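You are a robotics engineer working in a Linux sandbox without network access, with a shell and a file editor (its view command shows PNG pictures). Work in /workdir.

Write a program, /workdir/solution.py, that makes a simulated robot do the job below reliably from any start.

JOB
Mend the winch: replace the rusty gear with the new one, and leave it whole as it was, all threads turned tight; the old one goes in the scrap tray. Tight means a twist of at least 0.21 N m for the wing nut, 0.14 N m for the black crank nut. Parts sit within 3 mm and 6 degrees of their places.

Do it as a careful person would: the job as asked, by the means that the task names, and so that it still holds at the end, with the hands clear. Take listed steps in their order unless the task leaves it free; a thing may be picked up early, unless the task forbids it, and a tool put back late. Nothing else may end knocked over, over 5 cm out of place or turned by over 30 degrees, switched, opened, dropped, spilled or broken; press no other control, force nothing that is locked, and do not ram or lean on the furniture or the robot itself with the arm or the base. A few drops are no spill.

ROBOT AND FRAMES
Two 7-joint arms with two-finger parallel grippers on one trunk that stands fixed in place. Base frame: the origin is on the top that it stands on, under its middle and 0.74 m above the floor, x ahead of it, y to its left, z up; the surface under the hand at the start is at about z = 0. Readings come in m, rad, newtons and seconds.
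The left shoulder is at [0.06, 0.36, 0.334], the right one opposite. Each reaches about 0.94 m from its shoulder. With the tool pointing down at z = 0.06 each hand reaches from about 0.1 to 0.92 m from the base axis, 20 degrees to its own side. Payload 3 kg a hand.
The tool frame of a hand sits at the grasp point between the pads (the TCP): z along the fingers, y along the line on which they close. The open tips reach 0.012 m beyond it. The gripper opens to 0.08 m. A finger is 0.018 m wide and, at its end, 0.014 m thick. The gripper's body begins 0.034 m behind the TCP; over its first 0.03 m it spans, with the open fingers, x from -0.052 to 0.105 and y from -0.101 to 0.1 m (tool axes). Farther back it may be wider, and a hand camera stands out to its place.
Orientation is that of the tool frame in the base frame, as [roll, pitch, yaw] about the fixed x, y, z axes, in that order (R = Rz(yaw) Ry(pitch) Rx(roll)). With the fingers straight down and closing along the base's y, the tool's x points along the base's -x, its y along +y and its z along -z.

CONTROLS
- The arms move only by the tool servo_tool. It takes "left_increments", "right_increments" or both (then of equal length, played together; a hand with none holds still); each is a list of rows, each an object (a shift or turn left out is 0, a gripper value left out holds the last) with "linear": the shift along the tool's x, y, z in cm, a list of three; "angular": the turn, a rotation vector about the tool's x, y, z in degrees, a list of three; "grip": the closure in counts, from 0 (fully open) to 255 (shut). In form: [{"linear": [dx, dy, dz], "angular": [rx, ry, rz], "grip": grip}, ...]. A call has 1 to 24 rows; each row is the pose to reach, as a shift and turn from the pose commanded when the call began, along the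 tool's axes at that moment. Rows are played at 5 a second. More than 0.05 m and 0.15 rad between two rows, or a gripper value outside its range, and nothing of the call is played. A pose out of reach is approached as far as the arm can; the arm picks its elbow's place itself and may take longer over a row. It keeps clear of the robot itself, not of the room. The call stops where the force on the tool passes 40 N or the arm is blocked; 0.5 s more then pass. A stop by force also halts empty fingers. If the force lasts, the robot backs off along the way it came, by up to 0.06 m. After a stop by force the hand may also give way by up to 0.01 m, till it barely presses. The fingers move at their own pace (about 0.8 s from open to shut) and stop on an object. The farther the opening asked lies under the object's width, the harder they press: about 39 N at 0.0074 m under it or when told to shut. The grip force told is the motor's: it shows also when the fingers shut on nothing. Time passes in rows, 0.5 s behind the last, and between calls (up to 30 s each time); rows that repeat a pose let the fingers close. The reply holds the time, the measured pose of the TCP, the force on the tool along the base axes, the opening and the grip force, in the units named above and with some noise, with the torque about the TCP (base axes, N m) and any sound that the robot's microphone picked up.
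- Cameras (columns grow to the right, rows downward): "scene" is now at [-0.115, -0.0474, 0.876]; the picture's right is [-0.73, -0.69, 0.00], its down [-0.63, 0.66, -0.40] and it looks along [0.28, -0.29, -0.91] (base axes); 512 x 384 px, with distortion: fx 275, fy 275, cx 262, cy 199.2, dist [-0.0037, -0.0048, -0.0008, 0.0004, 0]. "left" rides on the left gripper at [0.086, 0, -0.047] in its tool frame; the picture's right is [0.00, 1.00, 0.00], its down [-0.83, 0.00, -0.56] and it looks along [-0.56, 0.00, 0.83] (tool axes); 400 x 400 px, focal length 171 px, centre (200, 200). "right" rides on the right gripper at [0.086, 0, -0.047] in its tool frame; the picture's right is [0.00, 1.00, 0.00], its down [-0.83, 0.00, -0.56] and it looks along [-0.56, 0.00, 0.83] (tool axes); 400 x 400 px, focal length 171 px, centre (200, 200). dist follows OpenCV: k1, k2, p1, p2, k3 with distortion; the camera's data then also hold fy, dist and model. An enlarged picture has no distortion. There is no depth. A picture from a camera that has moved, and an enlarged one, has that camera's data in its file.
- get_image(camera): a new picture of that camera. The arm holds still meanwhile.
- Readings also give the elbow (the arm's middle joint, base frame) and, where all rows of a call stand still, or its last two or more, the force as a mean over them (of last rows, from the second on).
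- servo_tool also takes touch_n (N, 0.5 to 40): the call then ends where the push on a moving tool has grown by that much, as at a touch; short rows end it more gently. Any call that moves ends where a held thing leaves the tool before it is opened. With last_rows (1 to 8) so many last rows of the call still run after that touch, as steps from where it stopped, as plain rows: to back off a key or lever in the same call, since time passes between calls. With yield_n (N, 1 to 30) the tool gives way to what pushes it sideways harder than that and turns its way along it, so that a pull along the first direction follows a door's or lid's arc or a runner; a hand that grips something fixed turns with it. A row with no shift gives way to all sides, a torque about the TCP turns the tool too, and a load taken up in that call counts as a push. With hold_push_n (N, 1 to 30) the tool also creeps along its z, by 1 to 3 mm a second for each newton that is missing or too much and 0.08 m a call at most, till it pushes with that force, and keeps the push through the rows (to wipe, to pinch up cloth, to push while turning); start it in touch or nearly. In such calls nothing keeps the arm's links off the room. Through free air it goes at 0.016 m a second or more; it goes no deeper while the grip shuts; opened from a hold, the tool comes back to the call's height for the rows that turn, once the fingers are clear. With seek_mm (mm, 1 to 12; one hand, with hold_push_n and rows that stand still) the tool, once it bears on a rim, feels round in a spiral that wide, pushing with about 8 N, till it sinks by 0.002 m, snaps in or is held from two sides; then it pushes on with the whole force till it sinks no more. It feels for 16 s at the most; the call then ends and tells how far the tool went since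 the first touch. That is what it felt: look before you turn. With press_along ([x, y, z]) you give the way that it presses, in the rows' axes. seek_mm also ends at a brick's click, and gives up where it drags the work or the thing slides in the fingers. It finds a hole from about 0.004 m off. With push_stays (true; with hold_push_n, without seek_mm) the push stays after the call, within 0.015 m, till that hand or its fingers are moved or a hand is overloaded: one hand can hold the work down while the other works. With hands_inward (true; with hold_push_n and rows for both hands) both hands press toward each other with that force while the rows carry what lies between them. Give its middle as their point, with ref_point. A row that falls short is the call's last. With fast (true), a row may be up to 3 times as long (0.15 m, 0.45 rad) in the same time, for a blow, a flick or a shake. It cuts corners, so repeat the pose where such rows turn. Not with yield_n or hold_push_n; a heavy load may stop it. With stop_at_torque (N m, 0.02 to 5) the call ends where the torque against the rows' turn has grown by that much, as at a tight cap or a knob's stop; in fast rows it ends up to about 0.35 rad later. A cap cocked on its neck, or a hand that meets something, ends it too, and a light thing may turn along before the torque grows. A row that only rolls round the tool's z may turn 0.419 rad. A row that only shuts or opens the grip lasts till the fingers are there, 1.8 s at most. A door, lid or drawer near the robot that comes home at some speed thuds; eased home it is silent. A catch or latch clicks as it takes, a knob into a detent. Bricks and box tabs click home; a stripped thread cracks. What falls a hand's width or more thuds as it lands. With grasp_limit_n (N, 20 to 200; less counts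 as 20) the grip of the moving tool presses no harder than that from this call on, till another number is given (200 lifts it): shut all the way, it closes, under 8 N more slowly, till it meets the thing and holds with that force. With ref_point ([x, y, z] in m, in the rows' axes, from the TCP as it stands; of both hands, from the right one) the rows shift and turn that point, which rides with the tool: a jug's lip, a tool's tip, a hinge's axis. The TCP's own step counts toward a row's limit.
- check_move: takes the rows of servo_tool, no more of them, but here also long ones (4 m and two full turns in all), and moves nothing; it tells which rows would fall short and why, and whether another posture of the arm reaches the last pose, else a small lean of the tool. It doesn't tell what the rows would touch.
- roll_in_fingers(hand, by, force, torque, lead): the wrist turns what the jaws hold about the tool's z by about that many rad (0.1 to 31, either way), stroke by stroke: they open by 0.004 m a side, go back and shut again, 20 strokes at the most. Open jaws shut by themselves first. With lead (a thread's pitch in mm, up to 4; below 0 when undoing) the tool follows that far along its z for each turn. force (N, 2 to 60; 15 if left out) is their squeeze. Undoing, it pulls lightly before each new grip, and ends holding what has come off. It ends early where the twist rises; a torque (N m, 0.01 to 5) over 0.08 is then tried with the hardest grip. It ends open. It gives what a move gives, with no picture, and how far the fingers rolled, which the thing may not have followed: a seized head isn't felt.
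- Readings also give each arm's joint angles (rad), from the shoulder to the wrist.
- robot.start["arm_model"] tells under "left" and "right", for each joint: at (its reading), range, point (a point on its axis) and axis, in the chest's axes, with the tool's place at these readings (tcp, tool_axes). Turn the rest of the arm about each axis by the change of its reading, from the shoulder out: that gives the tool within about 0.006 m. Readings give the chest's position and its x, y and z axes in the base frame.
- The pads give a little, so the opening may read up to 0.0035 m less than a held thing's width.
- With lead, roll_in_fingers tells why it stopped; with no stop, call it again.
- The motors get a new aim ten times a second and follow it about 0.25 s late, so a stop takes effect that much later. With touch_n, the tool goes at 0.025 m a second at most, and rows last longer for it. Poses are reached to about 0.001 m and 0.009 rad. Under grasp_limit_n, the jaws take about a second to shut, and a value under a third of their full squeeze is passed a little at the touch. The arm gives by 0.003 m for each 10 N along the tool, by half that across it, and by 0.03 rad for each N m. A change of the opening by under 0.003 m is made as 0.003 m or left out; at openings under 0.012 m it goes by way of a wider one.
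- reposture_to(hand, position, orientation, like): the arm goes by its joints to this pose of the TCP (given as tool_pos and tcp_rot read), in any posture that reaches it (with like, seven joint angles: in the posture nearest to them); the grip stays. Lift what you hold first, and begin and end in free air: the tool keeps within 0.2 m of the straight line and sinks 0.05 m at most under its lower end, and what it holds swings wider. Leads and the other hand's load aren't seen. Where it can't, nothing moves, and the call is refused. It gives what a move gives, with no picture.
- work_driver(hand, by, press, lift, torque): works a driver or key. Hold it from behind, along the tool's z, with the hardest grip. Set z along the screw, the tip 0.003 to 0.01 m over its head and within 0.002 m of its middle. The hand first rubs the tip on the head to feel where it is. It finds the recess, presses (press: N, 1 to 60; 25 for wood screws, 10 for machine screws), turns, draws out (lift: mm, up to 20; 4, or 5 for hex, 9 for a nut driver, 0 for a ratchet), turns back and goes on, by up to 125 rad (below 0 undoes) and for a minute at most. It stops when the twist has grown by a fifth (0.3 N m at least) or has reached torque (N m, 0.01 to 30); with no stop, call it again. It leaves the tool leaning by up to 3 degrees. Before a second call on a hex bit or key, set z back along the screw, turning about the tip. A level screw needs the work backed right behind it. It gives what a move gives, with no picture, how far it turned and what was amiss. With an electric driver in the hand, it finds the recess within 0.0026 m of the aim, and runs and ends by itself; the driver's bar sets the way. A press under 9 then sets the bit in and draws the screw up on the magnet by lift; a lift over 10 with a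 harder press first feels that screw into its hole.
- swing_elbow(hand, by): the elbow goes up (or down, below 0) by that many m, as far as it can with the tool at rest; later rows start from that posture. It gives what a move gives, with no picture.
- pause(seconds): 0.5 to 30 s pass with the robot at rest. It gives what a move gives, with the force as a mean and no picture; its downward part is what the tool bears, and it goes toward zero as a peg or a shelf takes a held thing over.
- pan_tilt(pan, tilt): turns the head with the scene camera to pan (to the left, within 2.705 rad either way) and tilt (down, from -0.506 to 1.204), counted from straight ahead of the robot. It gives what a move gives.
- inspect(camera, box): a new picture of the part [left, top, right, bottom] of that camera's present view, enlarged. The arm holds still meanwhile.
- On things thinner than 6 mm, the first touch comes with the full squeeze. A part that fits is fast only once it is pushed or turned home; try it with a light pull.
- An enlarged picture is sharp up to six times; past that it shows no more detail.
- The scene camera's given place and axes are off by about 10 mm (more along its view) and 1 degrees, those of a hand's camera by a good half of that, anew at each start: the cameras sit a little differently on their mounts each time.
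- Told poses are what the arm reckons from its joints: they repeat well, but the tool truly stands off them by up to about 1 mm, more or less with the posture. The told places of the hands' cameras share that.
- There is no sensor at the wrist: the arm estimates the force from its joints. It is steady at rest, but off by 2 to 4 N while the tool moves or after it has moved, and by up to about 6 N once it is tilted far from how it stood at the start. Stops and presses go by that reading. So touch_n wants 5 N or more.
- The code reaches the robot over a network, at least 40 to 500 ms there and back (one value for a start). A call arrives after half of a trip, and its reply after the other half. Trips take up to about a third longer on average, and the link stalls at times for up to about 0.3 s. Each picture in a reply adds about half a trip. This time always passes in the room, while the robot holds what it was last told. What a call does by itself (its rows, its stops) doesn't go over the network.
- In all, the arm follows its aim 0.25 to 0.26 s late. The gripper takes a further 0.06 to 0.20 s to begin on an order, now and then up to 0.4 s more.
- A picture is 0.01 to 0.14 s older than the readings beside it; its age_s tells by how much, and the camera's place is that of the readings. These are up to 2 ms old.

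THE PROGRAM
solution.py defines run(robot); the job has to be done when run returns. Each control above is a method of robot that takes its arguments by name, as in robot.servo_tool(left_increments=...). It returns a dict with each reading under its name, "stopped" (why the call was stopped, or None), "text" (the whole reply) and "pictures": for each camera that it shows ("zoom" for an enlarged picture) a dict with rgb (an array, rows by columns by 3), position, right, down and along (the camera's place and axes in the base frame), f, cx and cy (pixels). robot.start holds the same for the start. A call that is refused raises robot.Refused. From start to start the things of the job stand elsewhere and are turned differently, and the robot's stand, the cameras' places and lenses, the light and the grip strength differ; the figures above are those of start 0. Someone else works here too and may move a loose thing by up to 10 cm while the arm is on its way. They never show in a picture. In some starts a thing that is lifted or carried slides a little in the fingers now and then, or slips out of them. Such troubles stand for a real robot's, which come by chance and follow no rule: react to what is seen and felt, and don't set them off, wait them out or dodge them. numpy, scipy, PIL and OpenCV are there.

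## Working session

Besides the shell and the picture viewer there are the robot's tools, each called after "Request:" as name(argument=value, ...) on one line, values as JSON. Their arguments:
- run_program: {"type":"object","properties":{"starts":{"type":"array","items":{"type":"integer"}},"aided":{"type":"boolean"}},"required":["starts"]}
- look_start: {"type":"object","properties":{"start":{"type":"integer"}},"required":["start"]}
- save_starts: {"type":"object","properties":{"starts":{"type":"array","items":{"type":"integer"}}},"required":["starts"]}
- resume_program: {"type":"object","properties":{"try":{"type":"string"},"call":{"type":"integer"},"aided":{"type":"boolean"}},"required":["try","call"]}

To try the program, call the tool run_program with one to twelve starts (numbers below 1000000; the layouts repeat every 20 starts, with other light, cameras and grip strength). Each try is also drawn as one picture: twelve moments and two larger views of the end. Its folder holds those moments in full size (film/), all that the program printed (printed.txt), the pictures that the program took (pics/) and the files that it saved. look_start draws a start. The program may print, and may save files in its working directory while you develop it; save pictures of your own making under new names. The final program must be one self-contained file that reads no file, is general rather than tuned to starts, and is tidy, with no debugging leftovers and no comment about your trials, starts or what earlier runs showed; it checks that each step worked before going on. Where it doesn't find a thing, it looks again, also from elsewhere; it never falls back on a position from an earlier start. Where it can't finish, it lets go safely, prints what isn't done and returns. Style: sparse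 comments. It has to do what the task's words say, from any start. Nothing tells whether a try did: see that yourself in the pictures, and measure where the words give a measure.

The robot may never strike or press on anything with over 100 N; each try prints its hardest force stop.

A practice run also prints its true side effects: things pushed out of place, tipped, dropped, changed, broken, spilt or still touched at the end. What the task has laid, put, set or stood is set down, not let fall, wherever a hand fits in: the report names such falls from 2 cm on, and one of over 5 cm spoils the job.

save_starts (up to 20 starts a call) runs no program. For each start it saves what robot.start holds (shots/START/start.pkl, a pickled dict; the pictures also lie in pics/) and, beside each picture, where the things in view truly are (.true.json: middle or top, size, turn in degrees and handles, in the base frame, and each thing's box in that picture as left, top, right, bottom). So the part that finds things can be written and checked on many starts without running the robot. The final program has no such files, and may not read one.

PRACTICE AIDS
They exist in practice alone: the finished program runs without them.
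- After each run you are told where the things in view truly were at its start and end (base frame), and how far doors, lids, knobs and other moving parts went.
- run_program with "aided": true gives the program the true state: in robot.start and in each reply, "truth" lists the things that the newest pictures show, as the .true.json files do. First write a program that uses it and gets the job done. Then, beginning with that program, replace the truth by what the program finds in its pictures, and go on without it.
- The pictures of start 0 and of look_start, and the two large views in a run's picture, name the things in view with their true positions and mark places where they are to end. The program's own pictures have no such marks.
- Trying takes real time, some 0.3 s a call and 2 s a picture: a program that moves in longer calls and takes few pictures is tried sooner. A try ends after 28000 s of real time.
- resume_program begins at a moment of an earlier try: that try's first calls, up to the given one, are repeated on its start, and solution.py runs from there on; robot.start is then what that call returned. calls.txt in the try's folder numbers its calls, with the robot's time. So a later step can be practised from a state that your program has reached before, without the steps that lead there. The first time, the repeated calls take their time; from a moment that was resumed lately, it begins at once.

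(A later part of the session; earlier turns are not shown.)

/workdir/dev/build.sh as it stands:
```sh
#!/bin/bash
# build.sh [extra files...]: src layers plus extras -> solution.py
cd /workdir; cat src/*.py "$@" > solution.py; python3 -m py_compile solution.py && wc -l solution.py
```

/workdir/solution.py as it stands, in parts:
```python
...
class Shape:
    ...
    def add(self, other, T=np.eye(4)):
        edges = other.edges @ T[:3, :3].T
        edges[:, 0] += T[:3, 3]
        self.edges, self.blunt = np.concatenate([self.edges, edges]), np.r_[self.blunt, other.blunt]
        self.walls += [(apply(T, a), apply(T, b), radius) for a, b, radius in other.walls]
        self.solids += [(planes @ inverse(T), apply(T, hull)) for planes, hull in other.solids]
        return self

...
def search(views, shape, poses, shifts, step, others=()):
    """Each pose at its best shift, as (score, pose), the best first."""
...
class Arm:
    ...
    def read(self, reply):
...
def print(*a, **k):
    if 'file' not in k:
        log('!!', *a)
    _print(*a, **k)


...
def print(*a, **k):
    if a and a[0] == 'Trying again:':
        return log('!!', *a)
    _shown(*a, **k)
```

```bash
cd /workdir && cat src/10_geometry.py src/35_colour.py
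```

```text
import contextlib
import functools
import itertools
import math

import cv2
import numpy as np
from scipy.optimize import least_squares
from scipy.spatial.transform import Rotation

PI = math.pi
X, Y, Z = np.eye(3)


def wrap(a, period=2 * PI):
    return (a + period / 2) % period - period / 2


def norm(v):
    return float(np.linalg.norm(v))


def unit(v):
    return v / (np.linalg.norm(v, axis=-1, keepdims=True) + 1e-12)


def turn(vector):
    return Rotation.from_rotvec(vector).as_matrix()


def turn_vector(R):
    return Rotation.from_matrix(R).as_rotvec()


def pose(p=(0, 0, 0), R=None):
    T = np.eye(4)
    T[:3, 3] = p
    if R is not None:
        T[:3, :3] = R
    return T


def level(p, yaw=0.0):
    return pose(p, turn(yaw * Z))


def inverse(T):
    return pose(-T[:3, :3].T @ T[:3, 3], T[:3, :3].T)


def apply(T, points):
    return np.asarray(points, float) @ T[:3, :3].T + T[:3, 3]


def moved(T, shift):
    return pose(T[:3, 3] + shift, T[:3, :3])


def heading(T):
    return math.atan2(T[1, 0] - T[0, 1], T[0, 0] + T[1, 1])


def lean(T):
    return math.acos(np.clip(T[2, 2], -1, 1))


def mismatch(a, b):
    """How far two poses are apart, in m."""
    off = inverse(a) @ b
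    return max(norm(off[:3, 3]), 0.08 * norm(turn_vector(off[:3, :3])))


def centre(points):
    return (points.min(0) + points.max(0)) / 2


def circle(count):
    a = (np.arange(count) + 0.5) * 2 * PI / count
    return np.c_[np.cos(a), np.sin(a), np.zeros(count)]


class Shape:
    """Edge samples, round walls and convex solids of a rigid thing, in metres."""

    def __init__(self, spacing=0.002, roughness=0.00025):
        self.spacing, self.roughness = spacing, roughness
        self.edges = np.zeros((0, 4, 3))  # point, tangent, normals of the two faces
        self.blunt = np.zeros(0, bool)  # such edges show only in the outline
        self.walls, self.solids = [], []

    def edge(self, points, tangent, first, second):
        block = np.stack(np.broadcast_arrays(points, tangent, first, second), 1)
        self.edges = np.concatenate([self.edges, block])
        self.blunt = np.r_[self.blunt, np.zeros(len(block), bool)]
        return self

    def rounded(self):
        self.blunt[:] = True
        return self

    def line(self, a, b, first, second):
        count = max(1, int(norm(b - a) / self.spacing + 0.3))
        steps = (np.arange(count)[:, None] + 0.5) / count
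        return self.edge(a + steps * (b - a), unit(b - a), first, second)

    def ring(self, x, y, radius, z, face=Z, outer=False):
        out = circle(max(12, int(2 * PI * radius / self.spacing)))
        return self.edge([x, y, z] + radius * out, np.cross(Z, out), face, out if outer else face)

    def outline(self, corners, z, face=Z):
        corners = np.c_[corners, np.full(len(corners), z)]
        for a, b in zip(corners, np.roll(corners, -1, 0)):
            self.line(a, b, face, face)
        return self

    def prism(self, corners, low, high, edges='top foot sides'):
        corners = np.c_[corners, np.zeros(len(corners))]
        nexts = np.roll(corners, -1, 0)
        outs = unit(np.cross(nexts - corners, Z))
        for a, b, out, before in zip(corners, nexts, outs, np.roll(outs, 1, 0)):
            if 'top' in edges:
                self.line(a + high * Z, b + high * Z, Z, out)
            if 'foot' in edges:
                self.line(a + low * Z, b + low * Z, -Z, out)
            if 'sides' in edges:
                self.line(a + low * Z, a + high * Z, before, out)
        planes = np.r_[np.c_[outs, -(outs * corners).sum(1)], [[0, 0, 1, -high], [0, 0, -1, low]]]
        self.solids.append((planes, np.r_[corners + low * Z, corners + high * Z]))
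        return self

    def box(self, x0, x1, y0, y1, low, high, edges='top foot sides'):
        return self.prism(np.array([[x0, y0], [x1, y0], [x1, y1], [x0, y1]]), low, high, edges)

    def cylinder(self, x, y, radius, low, high, edges='top foot sides'):
        if 'top' in edges:
            self.ring(x, y, radius, high, Z, True)
        if 'foot' in edges:
            self.ring(x, y, radius, low, -Z, True)
        if 'sides' in edges:
            self.walls.append((np.array([x, y, low]), np.array([x, y, high]), radius))
        return self.prism([x, y] + radius * circle(16)[:, :2], low, high, '')

    def add(self, other, T=np.eye(4)):
        edges = other.edges @ T[:3, :3].T
        edges[:, 0] += T[:3, 3]
        self.edges, self.blunt = np.concatenate([self.edges, edges]), np.r_[self.blunt, other.blunt]
        self.walls += [(apply(T, a), apply(T, b), radius) for a, b, radius in other.walls]
        self.solids += [(planes @ inverse(T), apply(T, hull)) for planes, hull in other.solids]
        return self

    def corners(self):
        return np.concatenate([hull for _, hull in self.solids])

    def hides(self, points, eye):
        hidden = np.zeros(len(points), bool)
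        for planes, _ in self.solids:
            start = points @ planes[:, :3].T + planes[:, 3] + 0.0003
            slope = planes[:, :3] @ eye + planes[:, 3] + 0.0003 - start
            cross = -start / np.where(abs(slope) < 1e-12, 1e-12, slope)
            enter = np.where(slope < 0, cross, 0).max(1).clip(0)
            leave = np.where(slope >= 0, cross, 1).min(1).clip(None, 1)
            hidden |= enter < leave
        return hidden

    def seen_from(self, eye):
        """Points and tangents of the edges and outlines that are visible from eye."""
        sight = unit(eye - self.edges[:, 0])
        facing = np.einsum('ni,nki->nk', sight, self.edges[:, 2:]) > 0.03
        found = [self.edges[facing.any(1) & ~(self.blunt & facing.all(1)), :2]]
        for a, b, radius in self.walls:
            axis = unit(b - a)
            across = eye - a - axis * (axis @ (eye - a))
            if norm(across) > 2 * radius:
                c = radius / norm(across)
                count = max(1, int(norm(b - a) / self.spacing + 0.3))
                middle = a + (np.arange(count)[:, None] + 0.5) / count * (b - a) + radius * c * unit(across)
                side = radius * math.sqrt(1 - c * c) * np.cross(axis, unit(across))
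                found += [np.stack(np.broadcast_arrays(middle + s * side, axis), 1) for s in (-1, 1)]
        found = np.concatenate(found)
        found = found[~self.hides(found[:, 0], eye)]
        return found[:, 0], found[:, 1]


def blobs(view, colour, z, least, most):
    """The pixels in the middle of the patches of a colour, largest first, whose area (m2) at height z is in that range."""
    mask = cv2.morphologyEx(view.colours[colour].astype(np.uint8), cv2.MORPH_CLOSE, np.ones((5, 5), np.uint8))
    _, _, stats, middles = cv2.connectedComponentsWithStats(mask)
    found = []
    for pixels, uv in sorted(zip(stats[1:, cv2.CC_STAT_AREA], middles[1:] + 0.5), key=lambda patch: -patch[0]):
        point = view.on_level(uv, z)
        if pixels > 5 and least < pixels / view.scale(point) ** 2 < most and -0.05 < point[0] < 0.7 and abs(point[1]) < 0.8:
            found.append(uv)
    return found


class Bench:
    """A map of the bench from above. What isn't seen as bare wood is taken to rise steeply."""
    CELL, ORIGIN = 0.005, np.array([-0.15, -1.0])

    def __init__(self):
        x, y = np.meshgrid(np.arange(-0.15, 0.8, self.CELL), np.arange(-1.0, 1.0, self.CELL), indexing='ij')
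        self.cells = np.stack([x, y, 0 * x], -1)
        self.bare = np.zeros(x.shape, bool)

    def learn(self, *views):
        for view in views:
            uv = view.project(self.cells)
            wood = sample(view.colours['wood'].astype(np.float32), uv.clip(-10, 2000)) > 0.5
            near = self.distance(view.camera()[:3, 3]) < 0.55
            self.bare |= cv2.morphologyEx((wood & near & view.inside(uv)).astype(np.uint8), cv2.MORPH_OPEN, np.ones((3, 3), np.uint8)) > 0

    def is_bare(self, point):
        return self.bare[self.distance(point) < 0.05].mean() > 0.8

    def distance(self, point):
        return np.linalg.norm(self.cells[..., :2] - point[:2], axis=2)

    def index(self, points):
        cells = np.round((points[..., :2] - self.ORIGIN) / self.CELL).astype(np.int32)
        return cells.clip(0, np.array(self.bare.shape, np.int32) - 1)

    def footprint(self, points, margin=0.0):
        mask = cv2.fillConvexPoly(np.zeros(self.bare.shape, np.uint8), cv2.convexHull(self.index(points)[:, ::-1].copy()), 1)
        return self.widened(mask, margin) > 0

    def widened(self, field, margin):
        return cv2.dilate(field, cv2.getStructuringElement(cv2.MORPH_ELLIPSE, (2 * round(margin / self.CELL) + 1,) * 2))

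    def strange(self):
        return cv2.morphologyEx((~self.bare).astype(np.uint8), cv2.MORPH_OPEN, np.ones((4, 4), np.uint8))

    def back(self):
        return np.flatnonzero(self.bare.sum(1) > 60).max(initial=0)

    def elbow_room(self):
        """How far each place is from the unknown things before the robot, and from what may lie along the back edge."""
        clutter = self.strange() * (self.cells[..., 0] > 0.2)
        clutter[max(self.back() - 20, 0):] = 1
        return cv2.distanceTransform(1 - clutter, cv2.DIST_L2, 5) * self.CELL

    def heights(self, things, margin):
        strange = self.strange()
        depth = cv2.dilate(cv2.distanceTransform(strange, cv2.DIST_L2, 5).clip(0, 100), np.ones((1, 25), np.uint8))
        behind = np.cumsum(strange * (self.cells[..., 0] > 0.2), 0)  # a thing may lean back over bare wood
        field = (self.CELL * np.maximum(2 * depth * strange, 2.8 * behind) - 0.0005).clip(None, 0.27).astype(np.float32)
        rear = np.maximum.accumulate(strange * (self.cells[..., 0] > self.cells[self.back(), 0, 0] - 0.15))
        field = np.maximum(field, np.where(cv2.dilate(rear, np.ones((1, 41), np.uint8)), 0.2, -1), dtype=np.float32)  # thin spouts overhang
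        field[self.back() + 1:] = 0.27  # a wall may rise behind the bench
        for shape, T in things:
            for _, hull in shape.solids:
                points = apply(T, hull)
                field[self.footprint(points) & (field < points[:, 2].max())] = points[:, 2].max()
        return self.widened(field, margin)

    def overlap(self, field, poses, points):
        """How deep the points reach into the field at each of the poses."""
        world = points @ poses[:, :3, :3].transpose(0, 2, 1) + poses[:, None, :3, 3]
        cells = self.index(world)
        return (field[cells[..., 0], cells[..., 1]] - world[..., 2]).max(1)
```

```bash
cd /workdir && cat src/30_vision.py
```

```text
def sample(image, uv):
    """Bilinear values of image at an (n, k, 2) array of pixel places."""
    uv = (uv - 0.5).astype(np.float32)
    return cv2.remap(image, uv[..., 0], uv[..., 1], cv2.INTER_LINEAR, borderMode=cv2.BORDER_REPLICATE)


def colours(image):
    """Masks of the colours that matter, judged against the bench's wood."""
    logs = np.log(image + 8)
    red, blue, light = logs[..., 0] - logs[..., 1], logs[..., 2] - logs[..., 1], logs.mean(2)
    woody = (abs(red - 0.2) < 0.12) & (abs(blue + 0.37) < 0.16)
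    usual = [np.median(c[woody]) for c in (red, blue, light)] if woody.mean() > 0.03 else (0.2, -0.37, 4.6)
    red, blue, light = red - usual[0], blue - usual[1], light - usual[2]
    pale = (abs(red + 0.17) < 0.12) & (blue > 0.17) & (blue < 0.56)
    return {'wood': (abs(red) < 0.08) & (abs(blue - 0.01) < 0.15),
            'blue': (red < -0.26) & (blue > 0.56),
            'gold': blue < -0.33,
            'red': (red > 0.38) & (blue > -0.15),
            'rust': (red > 0.12) & (blue > -0.05) & (light < -0.2),
            'black': (red < 0.05) & (blue > 0.1) & (blue < 0.6) & (light < -0.45),
            'steel': pale & (light > -0.45)}


class Mount:
    """Where a hand's camera sits on its tool: as told, and the measured correction."""

    def __init__(self, told):
        self.told, self.error = told, np.zeros(6)

    def true(self):
        return self.told @ pose(self.error[:3], turn(self.error[3:]))


def camera_pose(picture):
    axes = np.c_[picture['right'], picture['down'], picture['along']]
    return pose(picture['position'], Rotation.from_matrix(axes).as_matrix())


class View:
    """A picture with its camera; for a hand's camera also the tool's pose and its fingers."""

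    def __init__(self, picture, mount=None, width=None, place=None):
        self.rgb = np.ascontiguousarray(picture['rgb'][:, :, :3])
        self.image = cv2.GaussianBlur(self.rgb.astype(np.float32), (0, 0), 0.8)
        self.size, self.colours = np.array(self.rgb.shape[1::-1]), colours(self.image)
        self.f, self.centre = picture['f'], np.array([picture['cx'], picture['cy']])
        self.mount, self.told, self.fingers, self.maps = mount, camera_pose(picture), None, {}
        if mount:
            self.tool = self.told @ inverse(mount.told)
            if place is not None:
                self.tool[:3, 3] = place
            if width is not None:
                self.fingers = finger_shape(width)

    def camera(self):
        return self.tool @ self.mount.true() if self.mount else self.told

    def project(self, points):
        c = apply(inverse(self.camera()), points)
        return self.f * c[..., :2] / np.maximum(c[..., 2:], 1e-3) + self.centre

    def on_level(self, uv, z):
        T = self.camera()
        rays = np.concatenate([(uv - self.centre) / self.f, np.ones(uv.shape[:-1] + (1,))], -1) @ T[:3, :3].T
        return T[:3, 3] + rays * ((z - T[2, 3]) / np.minimum(rays[..., 2:], -1e-3))

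    def inside(self, uv, margin=3):
        return ((uv > margin) & (uv < self.size - margin)).all(-1)

    def visible(self, shape, T, others=()):
        """Visible edge points of a shape (its own axes), with their pixels and normals."""
        eye = self.camera()[:3, 3]
        points, tangents = shape.seen_from(apply(inverse(T), eye))
        world = apply(T, points)
        uv = self.project(world)
        along = self.project(apply(T, points + 1e-4 * tangents)) - uv
        keep = self.inside(uv)
        if self.fingers and shape is not self.fingers:
            others = list(others) + [(self.fingers, self.tool)]
        for other, at in others:
            keep &= ~other.hides(apply(inverse(at), world), apply(inverse(at), eye))
        return points[keep], uv[keep], unit(along[keep])[:, ::-1] * [1, -1]

    def edges(self, uv, normals, reach):
        """The clearest edge near each pixel along its normal: offset and contrast."""
        steps = np.arange(-math.ceil(reach) - 1.5, math.ceil(reach) + 1.6, 0.5)
        line = uv[:, None] + steps[:, None] * normals[:, None]
        along = (normals[:, ::-1] * [1, -1])[:, None]
        values = sum(sample(self.image, line + k * along) for k in (-1.5, 0, 1.5)) / 3
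        slope = np.linalg.norm(values[:, 4:] - values[:, :-4], axis=2)
        steps, rows = steps[2:-2], np.arange(len(uv))
        contrast = slope / (values[:, 2:-2].mean(2) + 30)
        peak = (slope[:, 1:-1] >= slope[:, :-2]) & (slope[:, 1:-1] > slope[:, 2:])
        merit = peak * np.sqrt(contrast[:, 1:-1].clip(0, 0.5)) * np.exp(-0.7 * (steps[1:-1] / reach) ** 2)
        best = merit.argmax(1) + 1
        a, b, c = (slope[rows, best + k] for k in (-1, 0, 1))
        offset = steps[best] + (0.25 * (a - c) / np.minimum(a - 2 * b + c, -1e-6)).clip(-0.5, 0.5)
        return offset, contrast[rows, best] * peak[rows, best - 1]

    def ridges(self, radius):
        """Edge strength for eight directions of the normal, spread by radius pixels."""
        radius = max(1, round(radius))
        if radius not in self.maps:
            gx, gy = (cv2.Sobel(self.image, cv2.CV_32F, k, 1 - k) / 4 for k in (1, 0))
            light = self.image.mean(2) + 30
            slopes = [np.linalg.norm(math.cos(k * PI / 8) * gx + math.sin(k * PI / 8) * gy, axis=2) / light for k in range(8)]
            disc = cv2.getStructuringElement(cv2.MORPH_ELLIPSE, (2 * radius - 1,) * 2)
            strengths = [np.sqrt(((slopes[k] - 1.5 * slopes[k - 4] - 0.03) / 0.2).clip(0, 1)) for k in range(8)]
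            maps = np.stack([cv2.GaussianBlur(cv2.dilate(s, disc), (0, 0), 0.3 + radius / 2) for s in strengths])
            maps[:, [0, -1]] = maps[:, :, [0, -1]] = 0
            self.maps[radius] = maps
        return self.maps[radius]

    def scale(self, point):
        """Pixels a metre at that point."""
        return self.f / max(0.03, apply(inverse(self.camera()), point)[2])

    def cover(self, shape, T):
        """Mask of the pixels that the shape fills."""
        mask = np.zeros(self.rgb.shape[:2], np.uint8)
        for _, hull in shape.solids:
            corners = self.project(apply(T, hull)).clip(-5000, 5000)
            cv2.fillConvexPoly(mask, cv2.convexHull(corners.astype(np.int32)), 1)
        return mask > 0


def grid(span, step, axes=(X, Y)):
    ticks = np.arange(-round(span / step), round(span / step) + 1) * step
    return np.stack(np.meshgrid(*[ticks] * len(axes)), -1).reshape(-1, len(axes)) @ np.array(axes)


def search(views, shape, poses, shifts, step, others=()):
    """Each pose at its best shift, as (score, pose), the best first."""
    ranked = []
    for T in poses:
        total, count = np.zeros(len(shifts)), 1e-9
        for view in views:
            points, _, normals = view.visible(shape, T, others)
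            if len(points) < 10:
                continue
            few = np.linspace(0, len(points) - 1, min(len(points), 200)).astype(int)
            bins = np.round(np.arctan2(normals[few, 1], normals[few, 0]) * 8 / PI).astype(int) % 8
            back = inverse(view.camera())
            c = (apply(back @ T, points[few]) + (shifts @ back[:3, :3].T)[:, None]).astype(np.float32)
            u, v = ((view.f * c[..., k] / c[..., 2] + view.centre[k]).clip(0, view.size[k] - 1).astype(int) for k in (0, 1))
            total += view.ridges(0.7 * step * view.scale(T[:3, 3]))[bins, v, u].sum(1)
            count += len(few)
        best = total.argmax()
        ranked.append((total[best] / count, moved(T, shifts[best])))
    return sorted(ranked, key=lambda entry: -entry[0])


def edge_rows(view, shape, T, reach, others):
    """Pixel misfits of the edges, their weights, and their slopes by the pose and by the mount."""
    points, uv, normals = view.visible(shape, T, others)
    if not len(points):
        return np.zeros(0), np.zeros(0), np.zeros((0, 6)), np.zeros((0, 6))
    slack = max(1.0, view.scale(T[:3, 3]) * shape.roughness)
    offset, contrast = view.edges(uv, normals, reach * slack)
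    camera, arms = view.camera(), points @ T[:3, :3].T
    c = apply(inverse(camera), arms + T[:3, 3])
    pull = view.f / c[:, 2:] * np.c_[normals, -(normals * c[:, :2]).sum(1) / c[:, 2]] / slack
    outer = pull @ camera[:3, :3].T
    trust = ((contrast - 0.03) / 0.1).clip(0, 1)
    return offset / slack, trust, np.c_[outer, np.cross(arms, outer)], -np.c_[pull, np.cross(c, pull)]


def support(views, shape, T, others=()):
    """The share of the shape's edges that the pictures show in place, each direction counting alike."""
    rows = [edge_rows(view, shape, T, 1.5, others) for view in views]
    miss, trust, slopes, _ = (np.concatenate(column) for column in zip(*rows))
    ways = unit(slopes[:, :2])
    weights = 1 / (((ways @ ways.T) ** 8).sum(1) + 10)
    return weights @ (trust * np.exp(-(miss / 1.2) ** 2)) / max(weights.sum(), 1.5)


def fit(views, shape, T, spread, others=(), prior=None, axes=np.eye(3), mount=None, reaches=(5, 3, 2, 1.5, 1.5)):
    """Refines a pose on the edges; spread is its play about prior (shifts and turns along axes).
    With mount, that is corrected too, with the fingers as a second witness."""
    prior = T if prior is None else prior
    frame = np.kron(np.eye(2), axes)
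    stiffness = np.zeros((12, 12))
    stiffness[:6, :6] = frame @ np.diag(np.array(spread, float) ** -2) @ frame.T
    stiffness[6:, 6:] = np.diag(np.repeat([0.01, 0.015], 3) ** -2 if mount else np.full(6, 1e18))
    for reach in reaches:
        rows = [edge_rows(view, shape, T, reach, others) for view in views] if shape else []
        for view in views if mount else ():
            miss, trust, by_pose, by_mount = edge_rows(view, view.fingers, view.tool, reach, ())
            rows.append((miss, trust, 0 * by_pose, by_mount))
        miss, trust, by_pose, by_mount = (np.concatenate(column) for column in zip(*rows))
        slopes = np.c_[by_pose, by_mount]
        if not mount:
            trust = trust / math.sqrt(1 + trust.sum() / 4)  # neighbouring edges err alike
        off = np.r_[T[:3, 3] - prior[:3, 3], turn_vector(T[:3, :3] @ prior[:3, :3].T), mount.error if mount else np.zeros(6)]
        step = np.zeros(12)
        for _ in range(6):
            weighted = slopes.T * (trust / (1 + ((miss - slopes @ step) / (0.35 * reach)) ** 2) ** 2 / 2)
            step = np.linalg.solve(weighted @ slopes + stiffness, weighted @ miss - stiffness @ off)
        T = pose(T[:3, 3] + step[:3], turn(step[3:6]) @ T[:3, :3])
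        if mount:
            mount.error = mount.error + step[6:]
    return T


def turned(T, angles, axis=Z):
    return [pose(T[:3, 3], turn(a * axis) @ T[:3, :3]) for a in angles]


def match(views, shape, poses, shifts, step, spread, others=(), axes=np.eye(3), tries=3):
    """The best supported pose near any of the poses, and its support."""
    fits = [fit(views, shape, T, spread, others, axes=axes) for _, T in search(views, shape, poses, shifts, step, others)[:tries]]
    return max(((T, support(views, shape, T, others)) for T in fits), key=lambda entry: entry[1])


def sight_fingers(views):
    """Corrects a mount by the fingers alone, starting from the picture that shows them best."""
    mount, found = views[0].mount, []
    for view in views:
        mount.error = np.zeros(6)
        axes = view.camera()[:3, :3]
        for span, step in ((0.009, 0.0015), (0.002, 0.0005)):
            shifts = grid(span, step, axes.T * [[1.5], [1.5], [3]])
            T = search([view], view.fingers, [view.tool], shifts, 1.5 * step)[0][1]
            mount.error[:3] -= axes.T @ (T[:3, 3] - view.tool[:3, 3])
        fit([view], None, np.eye(4), np.ones(6), mount=mount)
        found.append((sum(support([each], each.fingers, each.tool) for each in views), mount.error))
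    mount.error = max(found, key=lambda entry: entry[0])[1]
    fit(views, None, np.eye(4), np.ones(6), mount=mount, reaches=(2, 1.5))


def reconcile(views, shape, poses):
    """Corrects a mount until its pictures agree on one pose, given the pose that each shows."""
    mount, corners, T = views[0].mount, shape.corners()[::12], poses[0]
    tips = [apply(view.tool, fingertips(0.04)) for view in views]

    def pixels(poses):
        return np.concatenate([np.r_[view.project(apply(T, corners)), view.project(p) / 2] for view, T, p in zip(views, poses, tips)])

    def misfit(x):
        mount.error = x[:6]
        return (pixels([T @ pose(x[6:9], turn(x[9:]))] * len(views)) - seen).ravel()

    seen = pixels(poses)
    x = least_squares(misfit, np.r_[mount.error, np.zeros(6)], x_scale=1e-3).x
    mount.error = x[:6]
    return fit(views, shape, T @ pose(x[6:9], turn(x[9:])), np.full(6, 0.01), mount=mount, reaches=(3, 2, 1.5, 1.5))
```

```bash
cd /workdir && dev/build.sh && python3 - <<'E'
import ast,re,collections
s=open('solution.py').read(); t=ast.parse(s)
words=collections.Counter(re.findall(r'[A-Za-z_]\w*',s))
names=set()
for n in ast.walk(t):
    if isinstance(n,(ast.FunctionDef,ast.ClassDef)): names.add(n.name)
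    if isinstance(n,ast.Name) and isinstance(n.ctx,ast.Store): names.add(n.id)
    if isinstance(n,ast.Attribute) and isinstance(n.ctx,ast.Store): names.add(n.attr)
    if isinstance(n,ast.alias): names.add((n.asname or n.name).split('.')[0])
print('once:',[n for n in names if words[n]<2])
for f in ast.walk(t):
    if isinstance(f,ast.FunctionDef):
        loads={n.id for n in ast.walk(f) if isinstance(n,ast.Name) and isinstance(n.ctx,ast.Load)}
        st={n.id for n in ast.walk(f) if isinstance(n,ast.Name) and isinstance(n.ctx,ast.Store)}|{a.arg for a in f.args.args}
        u=st-loads-{'_','self'}
        if u: print(f.name,u)
L=[len(l) for l in s.split('\n')]; print(max(L),sum(x>120 for x in L),sum(x>135 for x in L),len(s))
print([l.strip() for l in s.split('\n') if re.search(r'print|open\(|truth|TODO|trial|start [0-9]',l)])
E
```

```text
1973 solution.py
once: ['run']
belied {'view', 'T'}
holds {'freedom'}
148 80 19 99347
['def footprint(self, points, margin=0.0):', 'field[self.footprint(points) & (field < points[:, 2].max())] = points[:, 2].max()', 'self.bench.bare |= self.bench.footprint(thing.corners(), 0.01)', 'self.bench.bare |= self.bench.footprint(thing.corners(), 0.02)', 'if part.stray and self.heights(part, margin=0.04)[self.bench.footprint(part.corners())].max() > 0:', "print('Trying again:', trouble)", "print('Stopped: %s. Not done: %s.' % (trouble, ', '.join(words for words, *_ in steps[k:])))", "print('The winch is mended.')"]
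```

```bash
cd /workdir && awk 'length>130{print FILENAME":"FNR": "$0}' src/*.py
```

```text
src/20_shapes.py:14:     s = Shape(0.003).box(-0.0952, 0.0952, -0.0501, 0.0501, 0.0068, 0.0092).rounded().box(-0.094, 0.094, -0.049, 0.049, 0, 0.007, '')
src/20_shapes.py:73:     blocks = (((0.3, -4.7), (14.3, -4.7), (14.3, 10), (0.3, 10)), ((20, -34), (26.5, -34), (26.5, -22), (15.8, -5.5), (8.1, -5.5)))
src/30_vision.py:239:         return np.concatenate([np.r_[view.project(apply(T, corners)), view.project(p) / 2] for view, T, p in zip(views, poses, tips)])
src/35_colour.py:29:             self.bare |= cv2.morphologyEx((wood & near & view.inside(uv)).astype(np.uint8), cv2.MORPH_OPEN, np.ones((3, 3), np.uint8)) > 0
src/35_colour.py:66:         field = np.maximum(field, np.where(cv2.dilate(rear, np.ones((1, 41), np.uint8)), 0.2, -1), dtype=np.float32)  # thin spouts overhang
src/40_arm.py:8:                                                ((-0.053, -0.038), 0.04, -0.042), ((0.05,), 0.025, -0.065), ((0.07, 0.088, 0.106), 0.025, -0.048))
src/40_arm.py:30:     """The hand leaning on the origin, its tips as low as if it stood upright; if shallow, they don't reach past the origin as far."""
src/40_arm.py:32:     return hand(0 * Z, yaw) @ pose([-0.012 * sine * abs(sine) * shallow, 0, 0.012 * (1 - math.cos(tilt)) - 0.009 * abs(sine)], turn(tilt * Y))
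src/40_arm.py:150:             poses.append(self.over(p, wrists[0] + t * (wrists[1] - wrists[0])) @ pose(R=turn(leans[0] + t * (leans[1] - leans[0]))))
src/50_things.py:20:         self.shape = functools.reduce(Shape.add, pieces.values(), Shape(roughness=max(piece.roughness for piece in pieces.values())))
src/50_things.py:89:         """Poses of the tool on the part that serve to fit it or stand it up; with freedom 1 or 2, ever odder ones, only to move it."""
src/50_things.py:94:             ways = itertools.product(self.yaws if len(self.yaws) > 2 and not self.fallen() else np.arange(4) * PI / 2, (0, 0.33, -0.33, 0.6, -0.55))
src/50_things.py:96:             points, ways = points + list(np.array(self.spares)), itertools.product(np.arange(24) * PI / 12, np.arange(-0.9, 1.1, 0.15))
src/50_things.py:143:         hole, face = (np.median(sample(view.image, view.project(apply(T, end + radius * circle(12))))) for radius in (0.0015, 0.008))
src/50_things.py:153:     falls = [turn_vector(turn(fall) @ turn(roll * Z)) for fall in (1.57 * X, 0.83 * Y) for roll in (-0.35, 0, 0.35)] + [2.1 * X, PI * X]
src/50_things.py:164:     return Part('crank', {'black': handle_shape(), 'steel': crank_shape()}, 2 * PI, (SPINDLE, 0, 0.0835), (0, 0, 0.0185), (0, 180),
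src/50_things.py:174:     """The frame with the parts that are on it. It is held by the cover plate, or else by the drum, leaning away from the spindle."""
src/50_things.py:221:         return np.array([level(a + share * (b - a), heading(self.pose) + angle) @ pose(-self.AXLE) for share, angle in zip(shares, angles)])
src/60_eyes.py:42:         return (0, 0.016) if any(norm((other.pose[:3, 3] - point)[:2]) < thing.extent() for other in self.loose(thing, self.winch)) else (0,)
src/60_eyes.py:51:                 poses = [level(middle, yaw) @ moved(T, -mark) for yaw in np.arange(0, 2 * PI if fall.any() else thing.period + 0.01, 0.1)]
src/60_eyes.py:52:                 T, quality = match(views, thing.shape, poses, grid(12 * step, step), step, FALLEN if fall.any() else ON_BENCH, others)
src/60_eyes.py:64:             near = sorted((view for view in views if view.inside(view.project(point), 10)), key=lambda view: -view.scale(point))[:3]
src/60_eyes.py:76:             T, quality = match([view], thing.shape, poses, grid(reach, step), step, ON_BENCH if standing else FALLEN, self.around(thing))
src/60_eyes.py:141:         """Close pictures of the patches of a lost thing's colour within that reach of its last place, each with the pose that fits it."""
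src/60_eyes.py:144:         points = sorted((p for p in self.patches(wide, thing) + [last] if norm(p - last) < reach + thing.extent()), key=lambda p: norm(p - last))
src/60_eyes.py:165:             each = [support([one], thing.shape, fit([one], thing.shape, T, np.full(6, 0.001), others, reaches=(3, 2)), others) for one in views]
src/70_hands.py:118:         for wrist, height, reach in ((0, 0.2, 0.12), (1.7, 0.2, 0.12), (-1.7, 0.2, 0.15), (0.8, 0.3, 0.35), (-0.8, 0.3, 0.35), (1.7, 0.2, 0.35)):
src/70_hands.py:148:                 total = costs + 3 * (strain + cramped) + 10 * (blocked + crowded) + 0.2 * (lean(start @ FLIP) + misses) + 2 * opening
src/70_hands.py:154:             if self.feasible(arm, strain, [*onward[::5], place @ hold, moved(place @ hold, 0.04 * Z), hover(place @ hold)], source @ hold):
src/70_hands.py:182:                    for stance in part.stances(freedom) for p, value in zip(cells[free][best], cost[free][best]) for k in range(12)]
src/70_hands.py:274:         clear = [k for k in costs.argsort() if costs[k] < costs[len(costs) // 2] - 0.03 and overlap(field, slides[k], core).max() < 0]
src/80_job.py:42:         """How far the winch's pins lie out of the arm's easy reach at each place, and how deep the hand on them would cut into things."""
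src/80_job.py:211:         return part in self.loose() and (abs(apply(inverse(self.tray.pose) @ part.pose, part.shape.corners()))[:, :2] < [0.078, 0.063]).all()
src/80_job.py:216:         places = np.array([self.tray.pose @ level(shift + 0.004 * Z, yaw) @ stance for shift in shifts for yaw in np.arange(12) * PI / 6])
src/80_job.py:271:         """Lowers the held part onto its place. Where it catches, it is rubbed round under a light push, then tried a little turned."""
src/80_job.py:372:         steps += [('fit the %s' % part.name, self.screw_on if isinstance(part, Nut) else self.put_on, part) for part in [self.new] + self.stack]
```

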